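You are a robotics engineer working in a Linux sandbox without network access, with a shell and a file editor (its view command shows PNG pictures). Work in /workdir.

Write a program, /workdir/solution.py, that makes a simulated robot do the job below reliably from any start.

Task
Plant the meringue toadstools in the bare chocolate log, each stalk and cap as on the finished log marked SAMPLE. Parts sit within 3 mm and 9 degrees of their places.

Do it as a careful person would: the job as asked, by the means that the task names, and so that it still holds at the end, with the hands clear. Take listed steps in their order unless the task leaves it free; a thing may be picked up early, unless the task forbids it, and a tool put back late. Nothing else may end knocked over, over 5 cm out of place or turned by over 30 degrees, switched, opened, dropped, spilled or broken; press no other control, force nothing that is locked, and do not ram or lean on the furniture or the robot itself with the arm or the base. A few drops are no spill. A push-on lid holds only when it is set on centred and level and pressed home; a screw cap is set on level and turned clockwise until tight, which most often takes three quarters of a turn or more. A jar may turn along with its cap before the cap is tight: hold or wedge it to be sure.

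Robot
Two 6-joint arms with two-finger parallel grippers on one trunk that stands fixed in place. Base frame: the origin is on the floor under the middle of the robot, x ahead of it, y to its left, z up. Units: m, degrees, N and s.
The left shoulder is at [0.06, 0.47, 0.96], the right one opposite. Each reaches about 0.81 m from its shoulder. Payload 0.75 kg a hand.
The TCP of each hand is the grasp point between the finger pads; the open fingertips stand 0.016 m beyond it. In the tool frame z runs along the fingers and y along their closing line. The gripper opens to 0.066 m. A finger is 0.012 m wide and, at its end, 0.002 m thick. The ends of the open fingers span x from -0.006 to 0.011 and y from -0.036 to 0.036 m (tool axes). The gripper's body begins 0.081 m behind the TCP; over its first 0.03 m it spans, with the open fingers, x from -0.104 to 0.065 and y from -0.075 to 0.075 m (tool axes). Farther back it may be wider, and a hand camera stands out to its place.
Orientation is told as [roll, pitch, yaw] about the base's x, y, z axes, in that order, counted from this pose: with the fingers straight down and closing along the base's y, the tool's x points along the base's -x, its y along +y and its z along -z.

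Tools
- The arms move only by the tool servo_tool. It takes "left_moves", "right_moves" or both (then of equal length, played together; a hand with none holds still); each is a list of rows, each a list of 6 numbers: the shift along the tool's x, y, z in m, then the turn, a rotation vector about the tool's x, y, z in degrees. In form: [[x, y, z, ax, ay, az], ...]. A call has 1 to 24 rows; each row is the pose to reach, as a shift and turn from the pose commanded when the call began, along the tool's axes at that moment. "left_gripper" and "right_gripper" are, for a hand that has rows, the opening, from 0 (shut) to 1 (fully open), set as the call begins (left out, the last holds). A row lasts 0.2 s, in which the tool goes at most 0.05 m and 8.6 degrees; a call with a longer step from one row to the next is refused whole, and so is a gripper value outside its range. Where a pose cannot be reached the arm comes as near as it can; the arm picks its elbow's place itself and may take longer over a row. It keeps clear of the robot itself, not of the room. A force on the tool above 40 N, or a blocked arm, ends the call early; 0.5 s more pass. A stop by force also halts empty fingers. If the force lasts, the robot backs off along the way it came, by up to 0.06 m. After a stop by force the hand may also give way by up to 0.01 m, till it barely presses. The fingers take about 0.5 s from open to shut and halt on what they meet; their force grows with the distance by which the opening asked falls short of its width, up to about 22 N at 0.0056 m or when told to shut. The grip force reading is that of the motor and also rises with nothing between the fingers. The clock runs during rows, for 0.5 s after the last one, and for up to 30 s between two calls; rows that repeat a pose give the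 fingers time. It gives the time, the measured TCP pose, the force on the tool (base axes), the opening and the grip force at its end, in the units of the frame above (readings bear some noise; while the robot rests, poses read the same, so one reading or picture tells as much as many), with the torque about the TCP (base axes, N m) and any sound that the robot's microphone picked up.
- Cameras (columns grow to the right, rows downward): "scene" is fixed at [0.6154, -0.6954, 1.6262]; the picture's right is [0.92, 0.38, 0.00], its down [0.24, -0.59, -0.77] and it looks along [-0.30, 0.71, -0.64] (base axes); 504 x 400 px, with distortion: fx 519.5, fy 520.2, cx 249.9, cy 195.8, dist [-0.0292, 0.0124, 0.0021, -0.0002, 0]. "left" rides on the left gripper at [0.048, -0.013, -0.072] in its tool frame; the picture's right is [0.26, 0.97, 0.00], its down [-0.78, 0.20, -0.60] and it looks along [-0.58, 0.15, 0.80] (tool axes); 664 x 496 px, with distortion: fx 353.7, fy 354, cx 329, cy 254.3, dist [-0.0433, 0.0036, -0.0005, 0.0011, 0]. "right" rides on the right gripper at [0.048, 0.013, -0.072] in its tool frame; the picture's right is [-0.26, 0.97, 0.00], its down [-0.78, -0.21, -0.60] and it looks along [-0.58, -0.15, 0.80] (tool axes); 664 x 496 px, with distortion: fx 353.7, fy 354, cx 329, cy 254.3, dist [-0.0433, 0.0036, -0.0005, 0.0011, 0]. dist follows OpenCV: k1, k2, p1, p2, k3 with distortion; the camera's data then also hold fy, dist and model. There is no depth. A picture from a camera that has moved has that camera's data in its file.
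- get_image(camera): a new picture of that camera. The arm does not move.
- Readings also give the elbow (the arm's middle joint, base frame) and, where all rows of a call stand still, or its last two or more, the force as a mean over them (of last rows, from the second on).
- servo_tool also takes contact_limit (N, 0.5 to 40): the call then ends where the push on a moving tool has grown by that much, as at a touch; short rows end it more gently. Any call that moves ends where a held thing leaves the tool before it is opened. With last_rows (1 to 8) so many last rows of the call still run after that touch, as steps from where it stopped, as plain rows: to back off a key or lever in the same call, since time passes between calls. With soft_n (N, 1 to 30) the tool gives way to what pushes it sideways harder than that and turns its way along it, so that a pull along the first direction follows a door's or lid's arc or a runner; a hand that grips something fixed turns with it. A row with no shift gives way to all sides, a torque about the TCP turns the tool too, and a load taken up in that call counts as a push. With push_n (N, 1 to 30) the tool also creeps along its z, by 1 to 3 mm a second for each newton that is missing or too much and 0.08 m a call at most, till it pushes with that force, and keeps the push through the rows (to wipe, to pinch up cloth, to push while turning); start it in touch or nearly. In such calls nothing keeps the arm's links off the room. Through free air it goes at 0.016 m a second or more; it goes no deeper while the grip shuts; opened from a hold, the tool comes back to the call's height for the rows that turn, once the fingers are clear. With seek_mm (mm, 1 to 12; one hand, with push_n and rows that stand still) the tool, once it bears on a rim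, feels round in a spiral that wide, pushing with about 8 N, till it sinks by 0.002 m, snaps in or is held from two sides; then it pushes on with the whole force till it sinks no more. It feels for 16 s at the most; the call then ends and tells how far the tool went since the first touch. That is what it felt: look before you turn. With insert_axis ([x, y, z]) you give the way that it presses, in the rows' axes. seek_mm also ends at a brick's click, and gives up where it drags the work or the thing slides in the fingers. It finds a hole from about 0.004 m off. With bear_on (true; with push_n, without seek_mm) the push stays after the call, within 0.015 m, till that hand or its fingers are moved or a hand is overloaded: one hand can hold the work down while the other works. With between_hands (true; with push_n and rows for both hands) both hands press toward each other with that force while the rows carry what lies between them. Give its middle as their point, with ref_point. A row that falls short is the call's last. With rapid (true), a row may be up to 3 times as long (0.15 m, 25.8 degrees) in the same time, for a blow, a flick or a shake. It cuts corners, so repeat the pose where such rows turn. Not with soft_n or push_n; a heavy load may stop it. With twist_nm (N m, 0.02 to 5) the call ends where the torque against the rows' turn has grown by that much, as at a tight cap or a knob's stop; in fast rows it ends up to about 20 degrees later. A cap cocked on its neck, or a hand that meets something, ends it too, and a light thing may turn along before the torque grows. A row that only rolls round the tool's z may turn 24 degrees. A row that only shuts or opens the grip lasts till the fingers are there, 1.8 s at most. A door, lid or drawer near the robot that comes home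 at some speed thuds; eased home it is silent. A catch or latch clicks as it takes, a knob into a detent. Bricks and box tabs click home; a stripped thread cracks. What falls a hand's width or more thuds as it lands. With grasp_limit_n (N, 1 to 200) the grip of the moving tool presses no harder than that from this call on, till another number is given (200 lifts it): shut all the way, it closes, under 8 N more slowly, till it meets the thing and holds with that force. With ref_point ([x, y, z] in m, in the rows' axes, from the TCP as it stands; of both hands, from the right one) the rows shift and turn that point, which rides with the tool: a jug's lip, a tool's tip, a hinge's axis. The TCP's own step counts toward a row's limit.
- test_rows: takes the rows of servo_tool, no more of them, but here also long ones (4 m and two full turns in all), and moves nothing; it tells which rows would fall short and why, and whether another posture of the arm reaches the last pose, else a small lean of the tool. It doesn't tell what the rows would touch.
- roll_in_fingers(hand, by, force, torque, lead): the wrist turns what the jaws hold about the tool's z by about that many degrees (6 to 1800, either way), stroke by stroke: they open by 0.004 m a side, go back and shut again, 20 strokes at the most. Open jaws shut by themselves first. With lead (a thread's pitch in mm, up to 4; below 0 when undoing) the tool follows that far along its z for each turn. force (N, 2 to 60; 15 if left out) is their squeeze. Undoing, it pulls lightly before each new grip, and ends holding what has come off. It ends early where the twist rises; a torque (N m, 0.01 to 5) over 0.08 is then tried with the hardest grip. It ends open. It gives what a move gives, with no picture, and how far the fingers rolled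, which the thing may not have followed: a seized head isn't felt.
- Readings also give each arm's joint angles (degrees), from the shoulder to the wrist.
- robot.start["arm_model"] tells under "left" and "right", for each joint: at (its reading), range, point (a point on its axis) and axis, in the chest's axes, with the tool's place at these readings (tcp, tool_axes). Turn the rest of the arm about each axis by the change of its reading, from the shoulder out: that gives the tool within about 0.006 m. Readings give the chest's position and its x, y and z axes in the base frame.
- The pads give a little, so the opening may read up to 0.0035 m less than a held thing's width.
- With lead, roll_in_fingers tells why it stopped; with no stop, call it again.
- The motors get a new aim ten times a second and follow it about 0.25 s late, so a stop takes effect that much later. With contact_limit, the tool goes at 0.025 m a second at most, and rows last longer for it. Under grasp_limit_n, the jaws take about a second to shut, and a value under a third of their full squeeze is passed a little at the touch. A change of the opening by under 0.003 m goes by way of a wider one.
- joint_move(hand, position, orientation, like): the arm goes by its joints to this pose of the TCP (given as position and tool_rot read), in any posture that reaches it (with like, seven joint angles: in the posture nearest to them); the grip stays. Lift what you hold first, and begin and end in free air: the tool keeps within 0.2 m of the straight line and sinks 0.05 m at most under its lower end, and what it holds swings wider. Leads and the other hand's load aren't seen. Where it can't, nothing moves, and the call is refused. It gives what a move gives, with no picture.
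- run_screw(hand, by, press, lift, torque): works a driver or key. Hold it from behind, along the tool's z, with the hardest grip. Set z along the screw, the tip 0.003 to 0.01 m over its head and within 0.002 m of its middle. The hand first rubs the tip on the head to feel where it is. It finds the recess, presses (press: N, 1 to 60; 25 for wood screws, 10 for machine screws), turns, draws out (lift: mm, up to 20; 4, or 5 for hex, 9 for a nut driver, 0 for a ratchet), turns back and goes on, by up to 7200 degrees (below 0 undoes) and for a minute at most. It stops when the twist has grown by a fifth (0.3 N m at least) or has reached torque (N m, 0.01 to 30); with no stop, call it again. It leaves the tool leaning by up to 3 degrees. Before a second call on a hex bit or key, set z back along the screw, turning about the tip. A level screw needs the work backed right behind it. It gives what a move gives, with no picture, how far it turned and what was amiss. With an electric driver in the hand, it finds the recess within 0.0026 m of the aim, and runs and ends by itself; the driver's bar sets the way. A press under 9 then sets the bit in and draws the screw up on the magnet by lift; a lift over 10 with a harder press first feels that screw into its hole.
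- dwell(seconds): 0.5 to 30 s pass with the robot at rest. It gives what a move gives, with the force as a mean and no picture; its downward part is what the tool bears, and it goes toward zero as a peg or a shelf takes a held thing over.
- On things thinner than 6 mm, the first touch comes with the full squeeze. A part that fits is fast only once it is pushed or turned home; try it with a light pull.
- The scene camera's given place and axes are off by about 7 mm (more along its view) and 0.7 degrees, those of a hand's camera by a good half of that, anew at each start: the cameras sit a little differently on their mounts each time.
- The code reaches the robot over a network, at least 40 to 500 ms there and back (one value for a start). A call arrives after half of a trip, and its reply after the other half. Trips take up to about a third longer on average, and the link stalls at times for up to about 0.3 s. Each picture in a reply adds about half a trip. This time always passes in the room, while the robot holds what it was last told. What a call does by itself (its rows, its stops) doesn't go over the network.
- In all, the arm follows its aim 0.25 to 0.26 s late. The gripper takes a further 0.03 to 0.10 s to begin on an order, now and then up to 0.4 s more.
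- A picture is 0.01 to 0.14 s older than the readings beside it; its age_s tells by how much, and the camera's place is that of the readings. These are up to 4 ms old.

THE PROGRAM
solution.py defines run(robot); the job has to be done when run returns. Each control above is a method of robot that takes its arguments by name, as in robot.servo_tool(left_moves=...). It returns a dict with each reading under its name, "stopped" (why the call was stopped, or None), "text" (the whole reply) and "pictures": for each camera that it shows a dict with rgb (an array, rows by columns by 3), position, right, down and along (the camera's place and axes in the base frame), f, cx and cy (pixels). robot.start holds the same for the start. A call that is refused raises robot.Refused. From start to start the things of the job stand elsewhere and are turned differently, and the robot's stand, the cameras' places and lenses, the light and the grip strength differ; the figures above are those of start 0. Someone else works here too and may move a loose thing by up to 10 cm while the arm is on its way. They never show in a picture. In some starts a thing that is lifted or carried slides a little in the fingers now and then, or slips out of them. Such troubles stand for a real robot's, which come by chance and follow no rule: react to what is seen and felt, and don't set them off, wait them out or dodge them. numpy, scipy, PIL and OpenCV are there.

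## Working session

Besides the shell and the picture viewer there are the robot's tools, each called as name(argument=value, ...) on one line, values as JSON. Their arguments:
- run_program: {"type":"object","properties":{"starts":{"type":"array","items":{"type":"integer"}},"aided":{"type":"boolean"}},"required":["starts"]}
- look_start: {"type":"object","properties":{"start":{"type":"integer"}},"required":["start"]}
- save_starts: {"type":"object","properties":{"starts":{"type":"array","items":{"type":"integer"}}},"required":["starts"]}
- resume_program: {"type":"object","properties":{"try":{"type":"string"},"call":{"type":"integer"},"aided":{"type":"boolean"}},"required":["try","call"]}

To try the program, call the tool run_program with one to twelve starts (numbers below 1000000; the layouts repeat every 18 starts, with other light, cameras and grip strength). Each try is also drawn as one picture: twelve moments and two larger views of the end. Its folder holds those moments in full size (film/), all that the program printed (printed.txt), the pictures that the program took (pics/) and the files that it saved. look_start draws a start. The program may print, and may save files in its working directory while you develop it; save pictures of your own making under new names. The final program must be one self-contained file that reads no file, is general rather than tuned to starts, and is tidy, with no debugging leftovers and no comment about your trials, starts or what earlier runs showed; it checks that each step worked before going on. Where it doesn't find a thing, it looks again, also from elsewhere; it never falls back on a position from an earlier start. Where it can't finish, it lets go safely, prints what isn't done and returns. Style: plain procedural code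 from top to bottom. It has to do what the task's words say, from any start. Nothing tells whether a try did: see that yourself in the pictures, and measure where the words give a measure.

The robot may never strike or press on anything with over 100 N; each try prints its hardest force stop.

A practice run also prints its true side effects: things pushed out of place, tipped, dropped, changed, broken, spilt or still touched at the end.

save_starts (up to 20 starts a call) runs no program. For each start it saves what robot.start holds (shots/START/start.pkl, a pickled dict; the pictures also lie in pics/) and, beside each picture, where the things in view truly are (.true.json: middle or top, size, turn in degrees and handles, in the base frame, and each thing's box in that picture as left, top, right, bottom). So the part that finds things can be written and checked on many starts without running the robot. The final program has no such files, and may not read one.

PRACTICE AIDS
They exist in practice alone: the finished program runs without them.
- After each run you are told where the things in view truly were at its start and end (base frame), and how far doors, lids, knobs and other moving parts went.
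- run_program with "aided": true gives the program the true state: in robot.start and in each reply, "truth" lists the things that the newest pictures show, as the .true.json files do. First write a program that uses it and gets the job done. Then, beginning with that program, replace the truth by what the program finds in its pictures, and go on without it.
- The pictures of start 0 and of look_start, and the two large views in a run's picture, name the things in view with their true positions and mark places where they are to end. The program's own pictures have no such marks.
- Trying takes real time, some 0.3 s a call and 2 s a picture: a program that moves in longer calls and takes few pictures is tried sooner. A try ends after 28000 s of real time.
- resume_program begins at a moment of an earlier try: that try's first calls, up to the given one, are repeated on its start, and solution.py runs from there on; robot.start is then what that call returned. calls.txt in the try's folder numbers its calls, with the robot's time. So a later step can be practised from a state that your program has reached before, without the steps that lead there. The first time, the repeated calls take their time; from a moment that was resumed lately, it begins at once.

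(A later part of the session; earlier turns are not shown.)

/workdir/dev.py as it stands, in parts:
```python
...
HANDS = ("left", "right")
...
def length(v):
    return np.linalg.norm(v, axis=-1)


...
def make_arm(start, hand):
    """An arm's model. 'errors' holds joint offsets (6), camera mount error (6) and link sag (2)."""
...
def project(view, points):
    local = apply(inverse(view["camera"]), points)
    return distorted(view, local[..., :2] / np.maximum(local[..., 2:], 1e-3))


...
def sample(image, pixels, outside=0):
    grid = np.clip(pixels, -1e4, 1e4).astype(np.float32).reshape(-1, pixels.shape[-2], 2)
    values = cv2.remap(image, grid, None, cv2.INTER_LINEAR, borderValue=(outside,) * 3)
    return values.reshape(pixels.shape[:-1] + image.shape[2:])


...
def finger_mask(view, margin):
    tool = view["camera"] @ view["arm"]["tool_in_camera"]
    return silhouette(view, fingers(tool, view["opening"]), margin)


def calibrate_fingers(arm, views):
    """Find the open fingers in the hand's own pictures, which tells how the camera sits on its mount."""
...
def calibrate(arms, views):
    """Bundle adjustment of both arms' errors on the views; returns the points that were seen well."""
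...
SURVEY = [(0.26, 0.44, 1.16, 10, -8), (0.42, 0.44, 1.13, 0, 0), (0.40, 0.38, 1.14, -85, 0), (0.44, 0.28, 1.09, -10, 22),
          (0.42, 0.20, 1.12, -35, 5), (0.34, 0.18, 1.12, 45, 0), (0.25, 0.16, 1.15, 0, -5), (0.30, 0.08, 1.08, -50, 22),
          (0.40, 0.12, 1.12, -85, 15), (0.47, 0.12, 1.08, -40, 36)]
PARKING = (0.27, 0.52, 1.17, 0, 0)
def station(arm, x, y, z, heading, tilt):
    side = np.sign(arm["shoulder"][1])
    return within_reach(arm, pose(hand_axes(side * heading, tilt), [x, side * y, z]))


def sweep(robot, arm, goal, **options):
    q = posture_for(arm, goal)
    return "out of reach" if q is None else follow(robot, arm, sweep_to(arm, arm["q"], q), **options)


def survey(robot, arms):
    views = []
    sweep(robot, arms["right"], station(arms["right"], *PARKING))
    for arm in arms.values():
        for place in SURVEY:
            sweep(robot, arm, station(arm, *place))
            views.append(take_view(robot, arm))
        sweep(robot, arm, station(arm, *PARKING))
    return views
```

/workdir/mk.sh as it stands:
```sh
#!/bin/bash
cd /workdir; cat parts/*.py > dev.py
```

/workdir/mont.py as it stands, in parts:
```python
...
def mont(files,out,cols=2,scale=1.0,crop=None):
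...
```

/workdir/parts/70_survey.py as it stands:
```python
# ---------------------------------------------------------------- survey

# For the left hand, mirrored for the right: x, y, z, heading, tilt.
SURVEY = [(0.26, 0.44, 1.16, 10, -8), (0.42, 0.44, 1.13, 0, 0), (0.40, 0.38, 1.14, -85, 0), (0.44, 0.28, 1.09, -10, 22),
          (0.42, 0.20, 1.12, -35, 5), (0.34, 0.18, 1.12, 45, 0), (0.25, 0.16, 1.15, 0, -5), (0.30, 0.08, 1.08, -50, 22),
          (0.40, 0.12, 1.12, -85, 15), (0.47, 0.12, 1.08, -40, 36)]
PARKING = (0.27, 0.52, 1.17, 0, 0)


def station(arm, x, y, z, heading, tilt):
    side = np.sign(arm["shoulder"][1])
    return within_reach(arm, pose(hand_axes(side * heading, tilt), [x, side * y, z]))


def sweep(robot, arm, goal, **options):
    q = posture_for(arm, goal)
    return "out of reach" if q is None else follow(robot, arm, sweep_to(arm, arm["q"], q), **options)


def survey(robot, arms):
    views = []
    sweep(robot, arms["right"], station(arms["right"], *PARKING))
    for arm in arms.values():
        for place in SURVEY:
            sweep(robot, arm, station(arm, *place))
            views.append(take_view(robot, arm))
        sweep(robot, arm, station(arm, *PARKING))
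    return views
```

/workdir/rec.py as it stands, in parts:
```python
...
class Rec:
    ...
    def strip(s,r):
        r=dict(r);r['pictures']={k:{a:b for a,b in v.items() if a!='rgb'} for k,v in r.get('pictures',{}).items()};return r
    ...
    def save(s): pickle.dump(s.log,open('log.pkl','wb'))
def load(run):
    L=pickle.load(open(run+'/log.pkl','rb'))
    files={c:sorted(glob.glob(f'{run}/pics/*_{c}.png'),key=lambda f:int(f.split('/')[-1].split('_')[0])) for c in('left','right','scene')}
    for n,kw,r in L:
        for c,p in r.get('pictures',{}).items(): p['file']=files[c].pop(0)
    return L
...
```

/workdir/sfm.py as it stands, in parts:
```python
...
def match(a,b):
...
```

View /workdir/v/a.png

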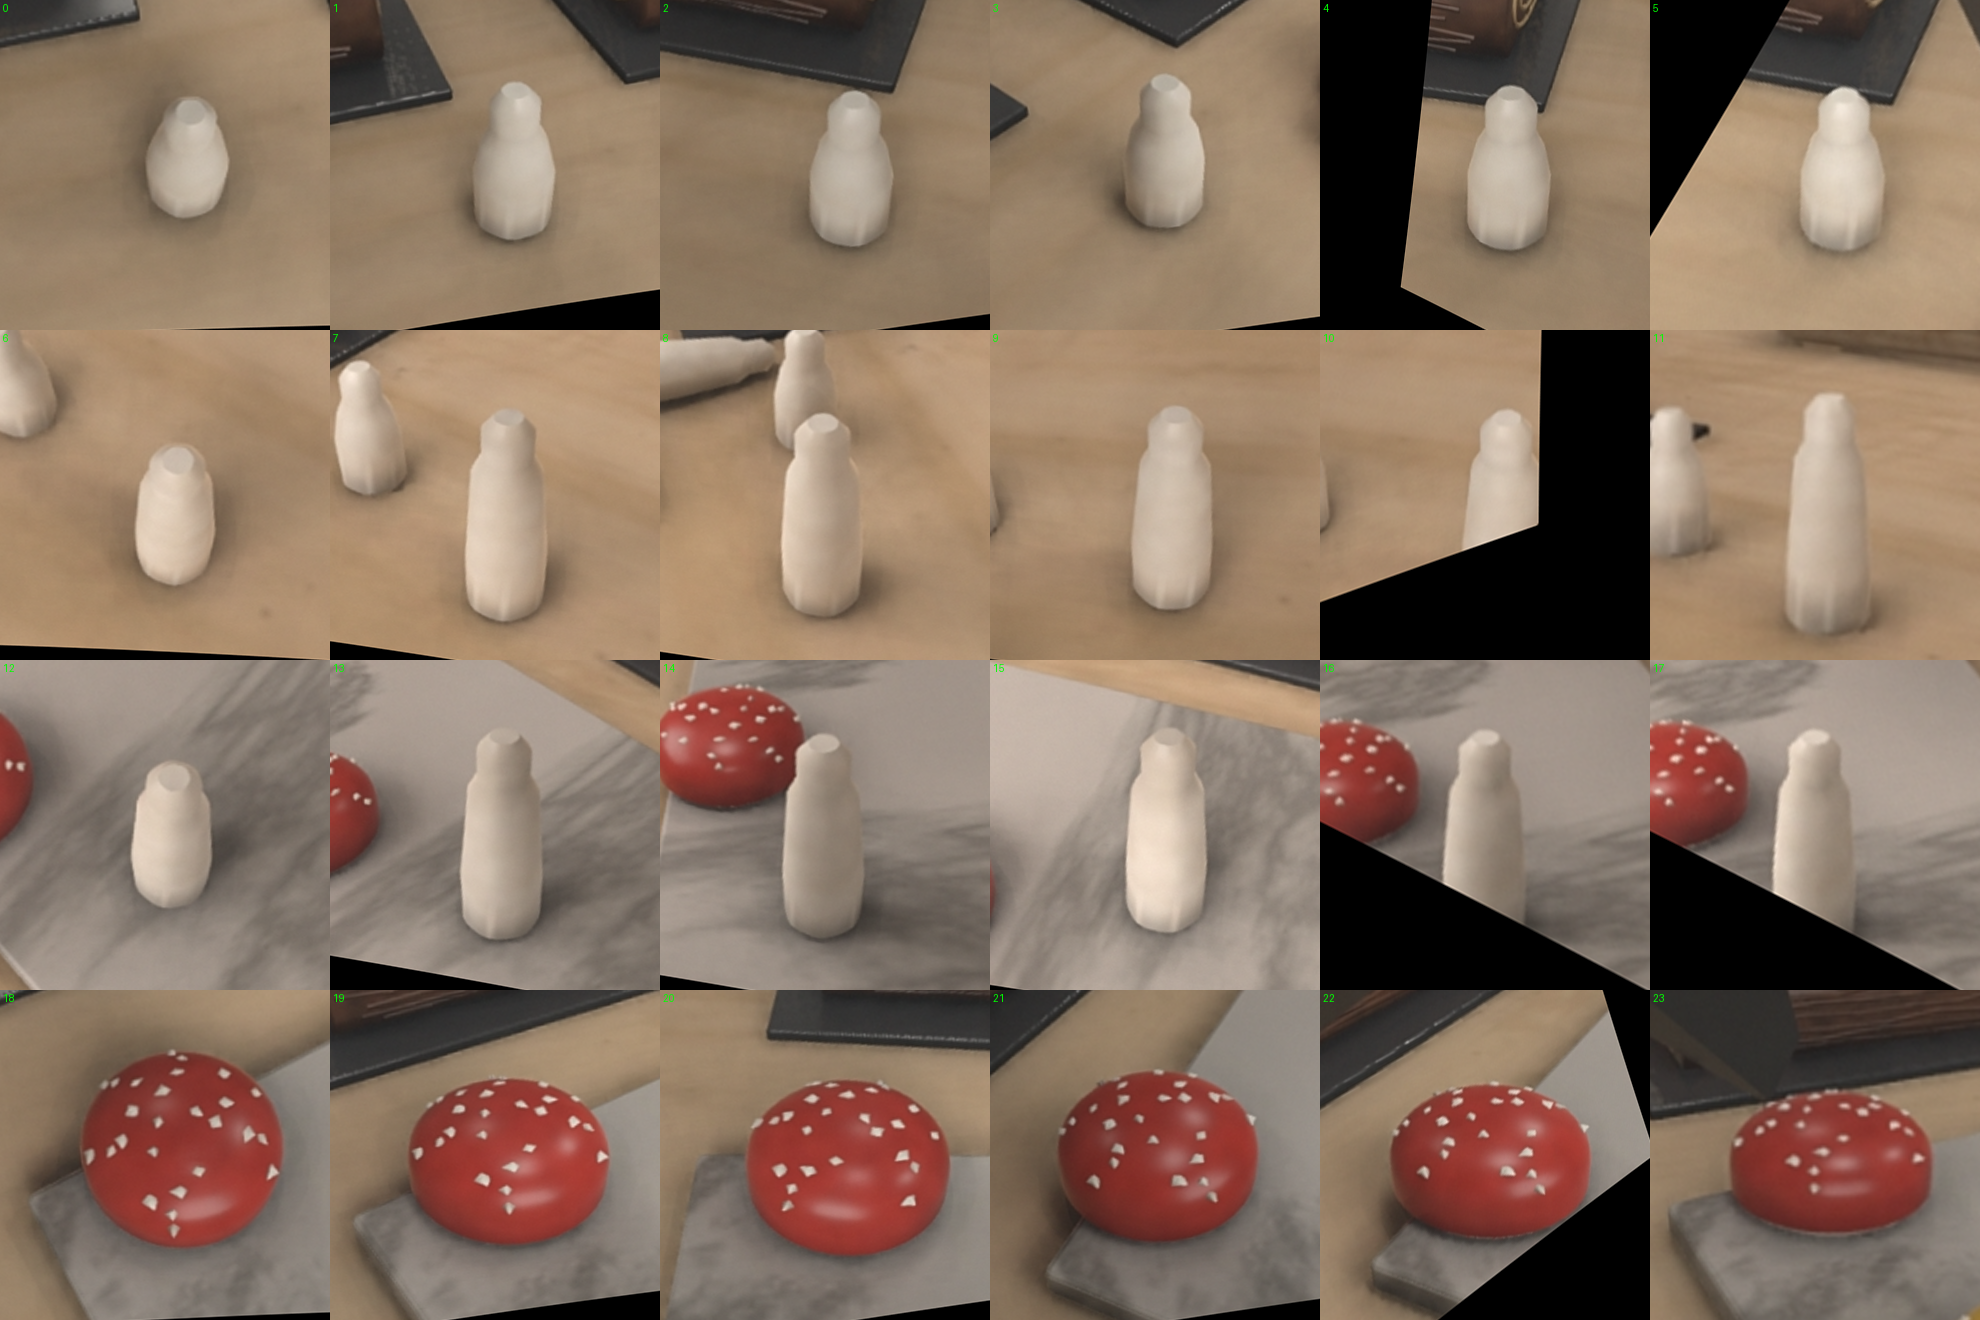

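View /workdir/v/b.png

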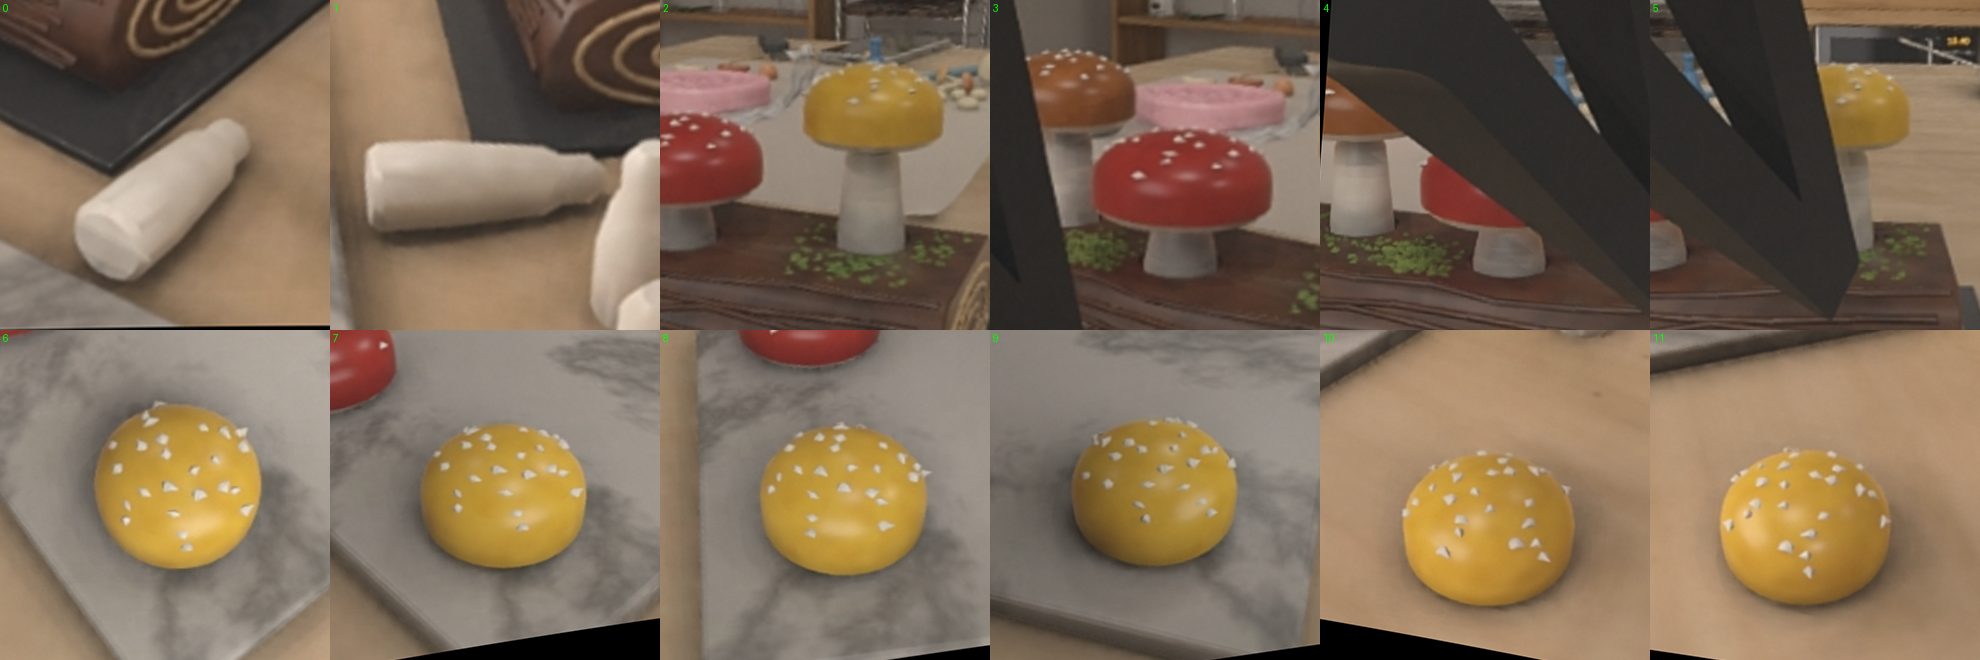

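```bash
cd /workdir; python3 - <<'E'
p='/workdir/parts/70_survey.py'; s=open(p).read()
s=s.replace('''        sweep(robot, arm, station(arm, *PARKING))
    return views''','''        sweep(robot, arm, station(arm, *PARKING))
        calibrate_fingers(arm, views[-len(SURVEY):])
    return views''')
open(p,'w').write(s)
E
./mk.sh; cat > solution.py <<'E'
import sys; sys.path.insert(0,'/workdir')
from dev import *
import rec,pickle,time
def run(robot):
    robot=rec.Rec(robot)
    arms={h:make_arm(robot.start,h) for h in HANDS}
    views=survey(robot,arms); pts=calibrate(arms,views)
    for v in views: v.pop('features',0)
    T={}
    for n,kw,r in robot.log:
        for o in r.get('truth') or []: T[(o['name'],tuple(np.round(o['centre'],2)))]=o
    pickle.dump((arms,views,pts,list(T.values())),open('survey.pkl','wb')); robot.save()
E
df -h /workdir | tail -1
```

```text
/dev/vda        252G  1.8G   80G   3% /
```

run_program(starts=[2,3,4,5,8,10], aided=true)

```text
start 2: the program ran to its end; ended at 89 s after 43 calls; force stops 0; side effects: none; picture: runs/009_start2/film.png
truly, at the start (base frame, m): bare chocolate log middle [0.54, 0.11, 0.918], turned -90.0 degrees; tall toadstool stalk middle [0.352, -0.126, 0.908], turned -176.0 degrees; red toadstool cap middle [0.326, 0.094, 0.917], turned -105.0 degrees; short toadstool stalk middle [0.434, 0.191, 0.926], turned 38.0 degrees; yellow toadstool cap middle [0.429, 0.111, 0.917], turned 160.0 degrees; tall toadstool stalk middle [0.63, 0.122, 0.925], turned 99.0 degrees; brown toadstool cap middle [0.411, 0.405, 0.909], turned -11.0 degrees; short toadstool stalk middle [0.43, 0.055, 0.926], turned 157.0 degrees; red toadstool cap middle [0.443, 0.254, 0.917], turned -23.0 degrees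; tall toadstool stalk middle [0.397, -0.127, 0.908], turned -5.0 degrees; yellow toadstool cap middle [0.325, -0.033, 0.917], turned 143.0 degrees; marble meringue board middle [0.385, 0.09, 0.904], turned -90.0 degrees; finished toadstool log middle [0.55, 0.44, 0.941], turned -90.0 degrees; brown food colour cap middle [0.646, -0.463, 0.965], turned -90.0 degrees; brown food colour bottle middle [0.646, -0.463, 0.932], turned -90.0 degrees
truly, at the end (base frame, m): bare chocolate log middle [0.54, 0.11, 0.918], turned -90.0 degrees; tall toadstool stalk middle [0.352, -0.126, 0.908], turned -176.0 degrees; red toadstool cap middle [0.326, 0.094, 0.917], turned -105.0 degrees; short toadstool stalk middle [0.434, 0.191, 0.926], turned 38.0 degrees; yellow toadstool cap middle [0.429, 0.111, 0.917], turned 160.0 degrees; tall toadstool stalk middle [0.63, 0.122, 0.925], turned 99.0 degrees; brown toadstool cap middle [0.411, 0.405, 0.909], turned -11.0 degrees; short toadstool stalk middle [0.43, 0.055, 0.926], turned 157.0 degrees; red toadstool cap middle [0.443, 0.254, 0.917], turned -23.0 degrees; tall toadstool stalk middle [0.397, -0.127, 0.908], turned -5.0 degrees; yellow toadstool cap middle [0.325, -0.033, 0.917], turned 143.0 degrees; finished toadstool log middle [0.55, 0.44, 0.941], turned -90.0 degrees; brown food colour cap middle [0.646, -0.463, 0.965], turned -90.0 degrees
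calibration: 93% of 6291 sightings fit, views off the model by 0.3 mm

start 3: the program ran to its end; ended at 94 s after 43 calls; force stops 0; side effects: none; picture: runs/009_start3/film.png
truly, at the start (base frame, m): bare chocolate log middle [0.578, 0.098, 0.918], turned 75.0 degrees; tall toadstool stalk middle [0.475, -0.161, 0.925], turned -126.0 degrees; red toadstool cap middle [0.313, -0.02, 0.917], turned -47.0 degrees; short toadstool stalk middle [0.277, 0.071, 0.926], turned -152.0 degrees; yellow toadstool cap middle [0.285, -0.165, 0.909], turned -13.0 degrees; tall toadstool stalk middle [0.394, 0.319, 0.925], turned 82.0 degrees; brown toadstool cap middle [0.281, 0.17, 0.917], turned -124.0 degrees; short toadstool stalk middle [0.446, 0.091, 0.918], turned -159.0 degrees; red toadstool cap middle [0.443, 0.157, 0.909], turned 132.0 degrees; tall toadstool stalk middle [0.355, 0.352, 0.925], turned 157.0 degrees; yellow toadstool cap middle [0.435, -0.02, 0.909], turned 98.0 degrees; marble meringue board middle [0.335, 0.09, 0.904], turned -90.0 degrees; finished toadstool log middle [0.5, 0.44, 0.941], turned -90.0 degrees
truly, at the end (base frame, m): bare chocolate log middle [0.578, 0.098, 0.918], turned 75.0 degrees; tall toadstool stalk middle [0.475, -0.161, 0.925], turned -126.0 degrees; red toadstool cap middle [0.313, -0.02, 0.917], turned -47.0 degrees; short toadstool stalk middle [0.277, 0.071, 0.926], turned -152.0 degrees; yellow toadstool cap middle [0.285, -0.165, 0.909], turned -13.0 degrees; tall toadstool stalk middle [0.394, 0.319, 0.925], turned 82.0 degrees; brown toadstool cap middle [0.281, 0.17, 0.917], turned -124.0 degrees; short toadstool stalk middle [0.446, 0.091, 0.918], turned -159.0 degrees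; red toadstool cap middle [0.443, 0.157, 0.909], turned 132.0 degrees; tall toadstool stalk middle [0.355, 0.352, 0.925], turned 157.0 degrees; yellow toadstool cap middle [0.435, -0.02, 0.909], turned 98.0 degrees; finished toadstool log middle [0.5, 0.44, 0.941], turned -90.0 degrees; brown food colour cap middle [0.596, -0.463, 0.965], turned -90.0 degrees; brown food colour bottle middle [0.596, -0.463, 0.932], turned -90.0 degrees
calibration: 96% of 5281 sightings fit, views off the model by 0.2 mm

start 4: the program ran to its end; ended at 116 s after 43 calls; force stops 0; side effects: none; picture: runs/009_start4/film.png
truly, at the start (base frame, m): bare chocolate log middle [0.558, -0.094, 0.918], turned -61.0 degrees; tall toadstool stalk middle [0.347, 0.211, 0.925], turned 113.0 degrees; red toadstool cap middle [0.354, -0.02, 0.917], turned -180.0 degrees; short toadstool stalk middle [0.432, -0.02, 0.909], turned -94.0 degrees; yellow toadstool cap middle [0.374, -0.211, 0.917], turned 103.0 degrees; tall toadstool stalk middle [0.302, 0.228, 0.925], turned 83.0 degrees; brown toadstool cap middle [0.346, -0.147, 0.917], turned -9.0 degrees; short toadstool stalk middle [0.431, 0.039, 0.909], turned 90.0 degrees; red toadstool cap middle [0.396, 0.135, 0.917], turned 107.0 degrees; tall toadstool stalk middle [0.35, -0.31, 0.925], turned -70.0 degrees; yellow toadstool cap middle [0.264, -0.124, 0.913], turned -81.0 degrees; marble meringue board middle [0.342, -0.044, 0.904], turned -90.0 degrees; finished toadstool log middle [0.5, 0.29, 0.941], turned -90.0 degrees
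truly, at the end (base frame, m): bare chocolate log middle [0.558, -0.094, 0.918], turned -61.0 degrees; tall toadstool stalk middle [0.347, 0.211, 0.925], turned 113.0 degrees; red toadstool cap middle [0.354, -0.02, 0.917], turned -180.0 degrees; short toadstool stalk middle [0.432, -0.02, 0.909], turned -94.0 degrees; yellow toadstool cap middle [0.374, -0.211, 0.917], turned 103.0 degrees; tall toadstool stalk middle [0.302, 0.228, 0.925], turned 83.0 degrees; brown toadstool cap middle [0.346, -0.147, 0.917], turned -9.0 degrees; short toadstool stalk middle [0.431, 0.039, 0.909], turned 90.0 degrees; red toadstool cap middle [0.396, 0.135, 0.917], turned 107.0 degrees; tall toadstool stalk middle [0.35, -0.31, 0.925], turned -70.0 degrees; yellow toadstool cap middle [0.264, -0.124, 0.913], turned -81.0 degrees; brown food colour cap middle [0.595, -0.613, 0.965], turned -90.0 degrees; finished toadstool log middle [0.5, 0.29, 0.941], turned -90.0 degrees; brown food colour bottle middle [0.595, -0.613, 0.932], turned -90.0 degrees
calibration: 91% of 5599 sightings fit, views off the model by 0.2 mm

start 5: the program ran to its end; ended at 93 s after 43 calls; force stops 0; side effects: none; picture: runs/009_start5/film.png
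truly, at the start (base frame, m): bare chocolate log middle [0.531, -0.045, 0.918], turned -85.0 degrees; tall toadstool stalk middle [0.328, -0.086, 0.933], turned 20.0 degrees; red toadstool cap middle [0.375, 0.033, 0.917], turned -175.0 degrees; short toadstool stalk middle [0.395, 0.15, 0.908], turned 13.0 degrees; yellow toadstool cap middle [0.312, 0.008, 0.914], turned -173.0 degrees; tall toadstool stalk middle [0.309, -0.035, 0.925], turned -21.0 degrees; brown toadstool cap middle [0.425, 0.184, 0.909], turned 110.0 degrees; short toadstool stalk middle [0.388, -0.271, 0.918], turned 153.0 degrees; red toadstool cap middle [0.419, 0.266, 0.909], turned -104.0 degrees; tall toadstool stalk middle [0.312, -0.138, 0.925], turned -73.0 degrees; yellow toadstool cap middle [0.506, -0.291, 0.909], turned -120.0 degrees; marble meringue board middle [0.385, -0.06, 0.904], turned -90.0 degrees; finished toadstool log middle [0.55, 0.29, 0.941], turned -90.0 degrees
truly, at the end (base frame, m): bare chocolate log middle [0.531, -0.045, 0.918], turned -85.0 degrees; tall toadstool stalk middle [0.328, -0.086, 0.933], turned 20.0 degrees; red toadstool cap middle [0.375, 0.033, 0.917], turned -175.0 degrees; short toadstool stalk middle [0.395, 0.15, 0.908], turned 13.0 degrees; yellow toadstool cap middle [0.312, 0.008, 0.914], turned -173.0 degrees; tall toadstool stalk middle [0.309, -0.035, 0.925], turned -21.0 degrees; brown toadstool cap middle [0.425, 0.184, 0.909], turned 110.0 degrees; short toadstool stalk middle [0.388, -0.271, 0.918], turned 153.0 degrees; red toadstool cap middle [0.419, 0.266, 0.909], turned -104.0 degrees; tall toadstool stalk middle [0.312, -0.138, 0.925], turned -73.0 degrees; yellow toadstool cap middle [0.506, -0.291, 0.909],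 turned -120.0 degrees; brown food colour cap middle [0.646, -0.613, 0.965], turned -90.0 degrees; finished toadstool log middle [0.55, 0.29, 0.941], turned -90.0 degrees
calibration: 90% of 6467 sightings fit, views off the model by 0.3 mm

start 8: the program ran to its end; ended at 100 s after 44 calls; force stops 0; side effects: none; picture: runs/009_start8/film.png
truly, at the start (base frame, m): bare chocolate log middle [0.608, 0.132, 0.918], turned 84.0 degrees; tall toadstool stalk middle [0.428, -0.022, 0.908], turned 73.0 degrees; red toadstool cap middle [0.339, 0.108, 0.917], turned -21.0 degrees; short toadstool stalk middle [0.503, 0.014, 0.918], turned 156.0 degrees; yellow toadstool cap middle [0.251, 0.07, 0.909], turned 6.0 degrees; tall toadstool stalk middle [0.439, 0.049, 0.925], turned -166.0 degrees; brown toadstool cap middle [0.397, 0.367, 0.909], turned -10.0 degrees; short toadstool stalk middle [0.307, -0.119, 0.909], turned 179.0 degrees; red toadstool cap middle [0.262, 0.162, 0.915], turned -130.0 degrees; tall toadstool stalk middle [0.448, -0.118, 0.925], turned -151.0 degrees; yellow toadstool cap middle [0.313, -0.034, 0.917], turned -119.0 degrees; marble meringue board middle [0.335, 0.09, 0.904], turned -90.0 degrees; finished toadstool log middle [0.5, 0.44, 0.941], turned -90.0 degrees
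truly, at the end (base frame, m): bare chocolate log middle [0.608, 0.132, 0.918], turned 84.0 degrees; tall toadstool stalk middle [0.428, -0.022, 0.908], turned 73.0 degrees; red toadstool cap middle [0.339, 0.108, 0.917], turned -21.0 degrees; short toadstool stalk middle [0.503, 0.014, 0.918], turned 156.0 degrees; yellow toadstool cap middle [0.251, 0.07, 0.909], turned 6.0 degrees; tall toadstool stalk middle [0.439, 0.049, 0.925], turned -166.0 degrees; brown toadstool cap middle [0.397, 0.367, 0.909], turned -10.0 degrees; short toadstool stalk middle [0.307, -0.119, 0.909], turned 179.0 degrees; red toadstool cap middle [0.262, 0.162, 0.915], turned -130.0 degrees; tall toadstool stalk middle [0.448, -0.118, 0.925], turned -151.0 degrees; yellow toadstool cap middle [0.313, -0.034, 0.917], turned -119.0 degrees; finished toadstool log middle [0.5, 0.44, 0.941], turned -90.0 degrees; brown food colour cap middle [0.596, -0.463, 0.965], turned -90.0 degrees; brown food colour bottle middle [0.596, -0.463, 0.932], turned -90.0 degrees
calibration: 96% of 5646 sightings fit, views off the model by 0.3 mm

start 10: the program ran to its end; ended at 102 s after 43 calls; force stops 0; side effects: none; picture: runs/009_start10/film.png
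truly, at the start (base frame, m): bare chocolate log middle [0.534, -0.074, 0.918], turned -90.0 degrees; tall toadstool stalk middle [0.292, -0.339, 0.925], turned 129.0 degrees; red toadstool cap middle [0.294, 0.174, 0.909], turned -18.0 degrees; short toadstool stalk middle [0.398, 0.015, 0.926], turned 43.0 degrees; yellow toadstool cap middle [0.389, -0.08, 0.917], turned -21.0 degrees; tall toadstool stalk middle [0.311, -0.002, 0.933], turned 149.0 degrees; brown toadstool cap middle [0.373, 0.152, 0.909], turned 110.0 degrees; short toadstool stalk middle [0.484, -0.338, 0.918], turned 78.0 degrees; red toadstool cap middle [0.356, -0.263, 0.917], turned 164.0 degrees; tall toadstool stalk middle [0.243, 0.025, 0.908], turned 82.0 degrees; yellow toadstool cap middle [0.386, -0.177, 0.917], turned -43.0 degrees; marble meringue board middle [0.331, -0.123, 0.904], turned -93.0 degrees; finished toadstool log middle [0.5, 0.24, 0.941], turned -90.0 degrees
truly, at the end (base frame, m): bare chocolate log middle [0.534, -0.074, 0.918], turned -90.0 degrees; tall toadstool stalk middle [0.292, -0.339, 0.925], turned 129.0 degrees; red toadstool cap middle [0.294, 0.174, 0.909], turned -18.0 degrees; short toadstool stalk middle [0.398, 0.015, 0.926], turned 43.0 degrees; yellow toadstool cap middle [0.389, -0.08, 0.917], turned -21.0 degrees; tall toadstool stalk middle [0.311, -0.002, 0.933], turned 149.0 degrees; brown toadstool cap middle [0.373, 0.152, 0.909], turned 110.0 degrees; short toadstool stalk middle [0.484, -0.338, 0.918], turned 78.0 degrees; red toadstool cap middle [0.356, -0.263, 0.917], turned 164.0 degrees; tall toadstool stalk middle [0.243, 0.025, 0.908], turned 82.0 degrees; yellow toadstool cap middle [0.386, -0.177, 0.917], turned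 -43.0 degrees; brown food colour cap middle [0.595, -0.663, 0.965], turned -90.0 degrees; brown food colour bottle middle [0.595, -0.663, 0.932], turned -90.0 degrees; finished toadstool log middle [0.5, 0.24, 0.941], turned -90.0 degrees
calibration: 91% of 5503 sightings fit, views off the model by 0.3 mm
```

```bash
cd /workdir; cat > data.py <<'E'
import pickle,glob,re,numpy as np
from dev import *
np.set_printoptions(precision=2,suppress=True,linewidth=200)
def truths():
    T={};s=None
    for l in open('/workdir/truths.txt'):
        if l.startswith('=='): s=int(l.split()[1]);T[s]=[]
        elif l.strip():
            m=re.match(r'\s*(.*?)\s+(\[.*?\]) (\[.*?\]) (\S+) (\S+)',l); T[s].append(dict(name=m[1],centre=np.array(eval(m[2])),size=eval(m[3]),yaw=float(m[4]),tilt=float(m[5])))
    return T
def surveys():
    for f in sorted(glob.glob('/workdir/runs/*/survey.pkl')):
        yield (f.split('/')[-2],)+pickle.load(open(f,'rb'))
def get(name):
    return pickle.load(open(glob.glob(f'/workdir/runs/{name}/survey.pkl')[0],'rb'))
def parts_of(T):
    out=[]
    for o in T:
        if 'toadstool cap' in o['name'] or 'stalk' in o['name']:
            if not any(length(np.array(o['centre'])-p['centre'])<.01 for p in out): out.append(dict(o,centre=np.array(o['centre']),kind=o['name'].split()[0]))
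    return out
E
cat > an9.py <<'E'
from data import *; from mont import mont; import plot
ims=[];sc=[]
for name,arms,views,pts,T in surveys():
    X,Y=np.meshgrid(np.arange(.72,.18,-.0015),np.arange(.62,-.5,-.0015),indexing='ij'); G=np.stack([X,Y,X*0+.906],-1); S=[]
    for v in views:
        im=v['rgb'].astype('f4'); im[finger_mask(v,6)>0]=np.nan
        s=sample(im,project(v,G),np.nan); s[length(G-v['camera'][:3,3])>.42]=np.nan; S.append(s)
    S=np.array(S); n=np.isfinite(S[...,0]).sum(0)
    import warnings; warnings.simplefilter('ignore')
    o=np.nan_to_num(np.nanmedian(S,0)).astype('uint8'); ims.append(o)
    print(name,np.median(pts[(abs(pts[:,2]-.908)<.005),2]),np.median(pts[(abs(pts[:,2]-.9356)<.005),2]))
    if name.endswith('4'): cov=cv2.applyColorMap(np.uint8(n*20),cv2.COLORMAP_JET)[...,::-1]
    for h in HANDS:
        U=[];C=[]
        for v in views:
            if v['arm']['hand']!=h: continue
            im=np.log(cv2.GaussianBlur(v['rgb'].astype('f4'),(0,0),1)+2); ch=np.dstack([im[...,0]-im[...,1],im[...,2]-im[...,1],im[...,1]]); ch[finger_mask(v,6)>0]=np.nan
            tb=sample(ch,project(v,G[::10,::10]),np.nan).reshape(-1,3); tb=np.nanmedian(tb,0); U.append(tb)
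        print('  ',h,np.round(np.array(U).T,2).tolist())
mont(ims+[np.ascontiguousarray(cov)],'v/a.png',3,0.88)
E
python3 an9.py
```

```text
009_start10 0.908703903157781 0.937958435040264
   left [[0.1599999964237213, 0.1599999964237213, 0.1599999964237213, 0.17000000178813934, 0.1599999964237213, 0.17000000178813934, 0.1599999964237213, 0.17000000178813934, 0.1599999964237213, 0.1599999964237213], [-0.18000000715255737, -0.18000000715255737, -0.17000000178813934, -0.18000000715255737, -0.17000000178813934, -0.18000000715255737, -0.18000000715255737, -0.18000000715255737, -0.18000000715255737, -0.18000000715255737], [4.820000171661377, 4.860000133514404, 4.960000038146973, 4.880000114440918, 4.920000076293945, 4.909999847412109, 4.840000152587891, 4.909999847412109, 5.059999942779541, 4.940000057220459]]
   right [[0.15000000596046448, 0.1599999964237213, 0.1599999964237213, 0.1599999964237213, 0.1599999964237213, 0.1599999964237213, 0.1599999964237213, 0.1599999964237213, 0.1599999964237213, 0.1599999964237213], [-0.18000000715255737, -0.20000000298023224, -0.18000000715255737, -0.1899999976158142, -0.1899999976158142, -0.18000000715255737, -0.18000000715255737, -0.17000000178813934, -0.18000000715255737, -0.1899999976158142], [4.96999979019165, 4.900000095367432, 4.889999866485596, 4.909999847412109, 4.920000076293945, 4.960000038146973, 4.820000171661377, 4.880000114440918, 4.809999942779541, 4.769999980926514]]
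009_start2 0.904150377481691 0.9311894066049978
   left [[0.14000000059604645, 0.15000000596046448, 0.14000000059604645, 0.15000000596046448, 0.15000000596046448, 0.14000000059604645, 0.14000000059604645, 0.15000000596046448, 0.14000000059604645, 0.15000000596046448], [-0.17000000178813934, -0.17000000178813934, -0.17000000178813934, -0.17000000178813934, -0.17000000178813934, -0.1599999964237213, -0.17000000178813934, -0.17000000178813934, -0.17000000178813934, -0.18000000715255737], [4.900000095367432, 4.809999942779541, 4.960000038146973, 4.730000019073486, 4.820000171661377, 4.739999771118164, 4.900000095367432, 4.900000095367432, 4.880000114440918, 4.909999847412109]]
   right [[0.11999999731779099, 0.12999999523162842, 0.12999999523162842, 0.14000000059604645, 0.12999999523162842, 0.12999999523162842, 0.12999999523162842, 0.12999999523162842, 0.12999999523162842, 0.14000000059604645], [-0.17000000178813934, -0.18000000715255737, -0.18000000715255737, -0.1899999976158142, -0.18000000715255737, -0.17000000178813934, -0.18000000715255737, -0.17000000178813934, -0.17000000178813934, -0.18000000715255737], [4.860000133514404, 4.989999771118164, 4.860000133514404, 4.920000076293945, 4.940000057220459, 4.900000095367432, 4.869999885559082, 4.849999904632568, 4.860000133514404, 4.860000133514404]]
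009_start3 0.9095660578833772 0.9377894298487928
   left [[0.17000000178813934, 0.18000000715255737, 0.18000000715255737, 0.18000000715255737, 0.18000000715255737, 0.18000000715255737, 0.18000000715255737, 0.1899999976158142, 0.18000000715255737, 0.18000000715255737], [-0.2199999988079071, -0.2199999988079071, -0.2199999988079071, -0.2199999988079071, -0.2199999988079071, -0.2199999988079071, -0.2199999988079071, -0.23000000417232513, -0.23000000417232513, -0.23000000417232513], [5.119999885559082, 5.150000095367432, 5.099999904632568, 5.070000171661377, 5.03000020980835, 5.059999942779541, 4.920000076293945, 5.139999866485596, 5.099999904632568, 5.139999866485596]]
   right [[0.17000000178813934, 0.18000000715255737, 0.17000000178813934, 0.18000000715255737, 0.18000000715255737, 0.17000000178813934, 0.17000000178813934, 0.17000000178813934, 0.17000000178813934, 0.18000000715255737], [-0.20000000298023224, -0.20999999344348907, -0.20000000298023224, -0.20999999344348907, -0.20999999344348907, -0.20000000298023224, -0.20999999344348907, -0.20000000298023224, -0.20000000298023224, -0.20999999344348907], [5.039999961853027, 4.940000057220459, 4.920000076293945, 4.900000095367432, 4.860000133514404, 4.989999771118164, 4.820000171661377, 4.789999961853027, 4.929999828338623, 4.71999979019165]]
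009_start4 0.9079862303535726 0.9357472158727127
   left [[0.17000000178813934, 0.17000000178813934, 0.1599999964237213, 0.17000000178813934, 0.17000000178813934, 0.17000000178813934, 0.1599999964237213, 0.17000000178813934, 0.1599999964237213, 0.17000000178813934], [-0.25, -0.25, -0.23999999463558197, -0.25, -0.25, -0.25, -0.25, -0.25999999046325684, -0.25, -0.25], [4.960000038146973, 4.849999904632568, 4.980000019073486, 4.869999885559082, 4.909999847412109, 4.909999847412109, 4.980000019073486, 4.880000114440918, 4.96999979019165, 4.96999979019165]]
   right [[0.14000000059604645, 0.14000000059604645, 0.12999999523162842, 0.15000000596046448, 0.14000000059604645, 0.14000000059604645, 0.12999999523162842, 0.12999999523162842, 0.12999999523162842, 0.15000000596046448], [-0.23000000417232513, -0.23999999463558197, -0.2199999988079071, -0.23000000417232513, -0.23000000417232513, -0.23000000417232513, -0.2199999988079071, -0.20999999344348907, -0.2199999988079071, -0.23000000417232513], [5.019999980926514, 5.019999980926514, 5.03000020980835, 5.010000228881836, 4.980000019073486, 4.920000076293945, 5.019999980926514, 5.010000228881836, 4.940000057220459, 4.769999980926514]]
009_start5 0.9057817686423127 0.9333850439664626
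   left [[0.18000000715255737, 0.1899999976158142, 0.18000000715255737, 0.1899999976158142, 0.1899999976158142, 0.18000000715255737, 0.18000000715255737, 0.1899999976158142, 0.18000000715255737, 0.1899999976158142], [-0.25999999046325684, -0.25999999046325684, -0.25, -0.25999999046325684, -0.25999999046325684, -0.25999999046325684, -0.25999999046325684, -0.25999999046325684, -0.25999999046325684, -0.25999999046325684], [4.96999979019165, 4.860000133514404, 4.96999979019165, 4.820000171661377, 4.909999847412109, 4.96999979019165, 4.960000038146973, 4.960000038146973, 4.929999828338623, 4.929999828338623]]
   right [[0.20999999344348907, 0.20999999344348907, 0.20000000298023224, 0.20999999344348907, 0.20000000298023224, 0.20000000298023224, 0.20000000298023224, 0.20000000298023224, 0.20000000298023224, 0.20999999344348907], [-0.2800000011920929, -0.28999999165534973, -0.27000001072883606, -0.28999999165534973, -0.2800000011920929, -0.2800000011920929, -0.2800000011920929, -0.25999999046325684, -0.27000001072883606, -0.2800000011920929], [4.75, 4.760000228881836, 4.710000038146973, 4.679999828338623, 4.75, 4.820000171661377, 4.75, 4.699999809265137, 4.619999885559082, 4.679999828338623]]
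009_start8 0.9051950871517639 0.9323481623030925
   left [[0.20000000298023224, 0.20000000298023224, 0.20000000298023224, 0.20999999344348907, 0.20000000298023224, 0.20000000298023224, 0.20000000298023224, 0.20999999344348907, 0.20000000298023224, 0.20999999344348907], [-0.23999999463558197, -0.23999999463558197, -0.25, -0.23999999463558197, -0.23999999463558197, -0.23999999463558197, -0.23999999463558197, -0.25, -0.25, -0.25], [5.019999980926514, 4.949999809265137, 5.090000152587891, 4.880000114440918, 4.920000076293945, 5.039999961853027, 5.059999942779541, 5.010000228881836, 5.050000190734863, 5.039999961853027]]
   right [[0.15000000596046448, 0.1599999964237213, 0.15000000596046448, 0.1599999964237213, 0.1599999964237213, 0.15000000596046448, 0.1599999964237213, 0.1599999964237213, 0.1599999964237213, 0.1599999964237213], [-0.25, -0.25, -0.23999999463558197, -0.25999999046325684, -0.25, -0.23999999463558197, -0.23999999463558197, -0.23000000417232513, -0.23999999463558197, -0.25], [4.860000133514404, 5.0, 4.889999866485596, 4.820000171661377, 4.980000019073486, 4.940000057220459, 4.909999847412109, 4.920000076293945, 4.860000133514404, 4.860000133514404]]
```

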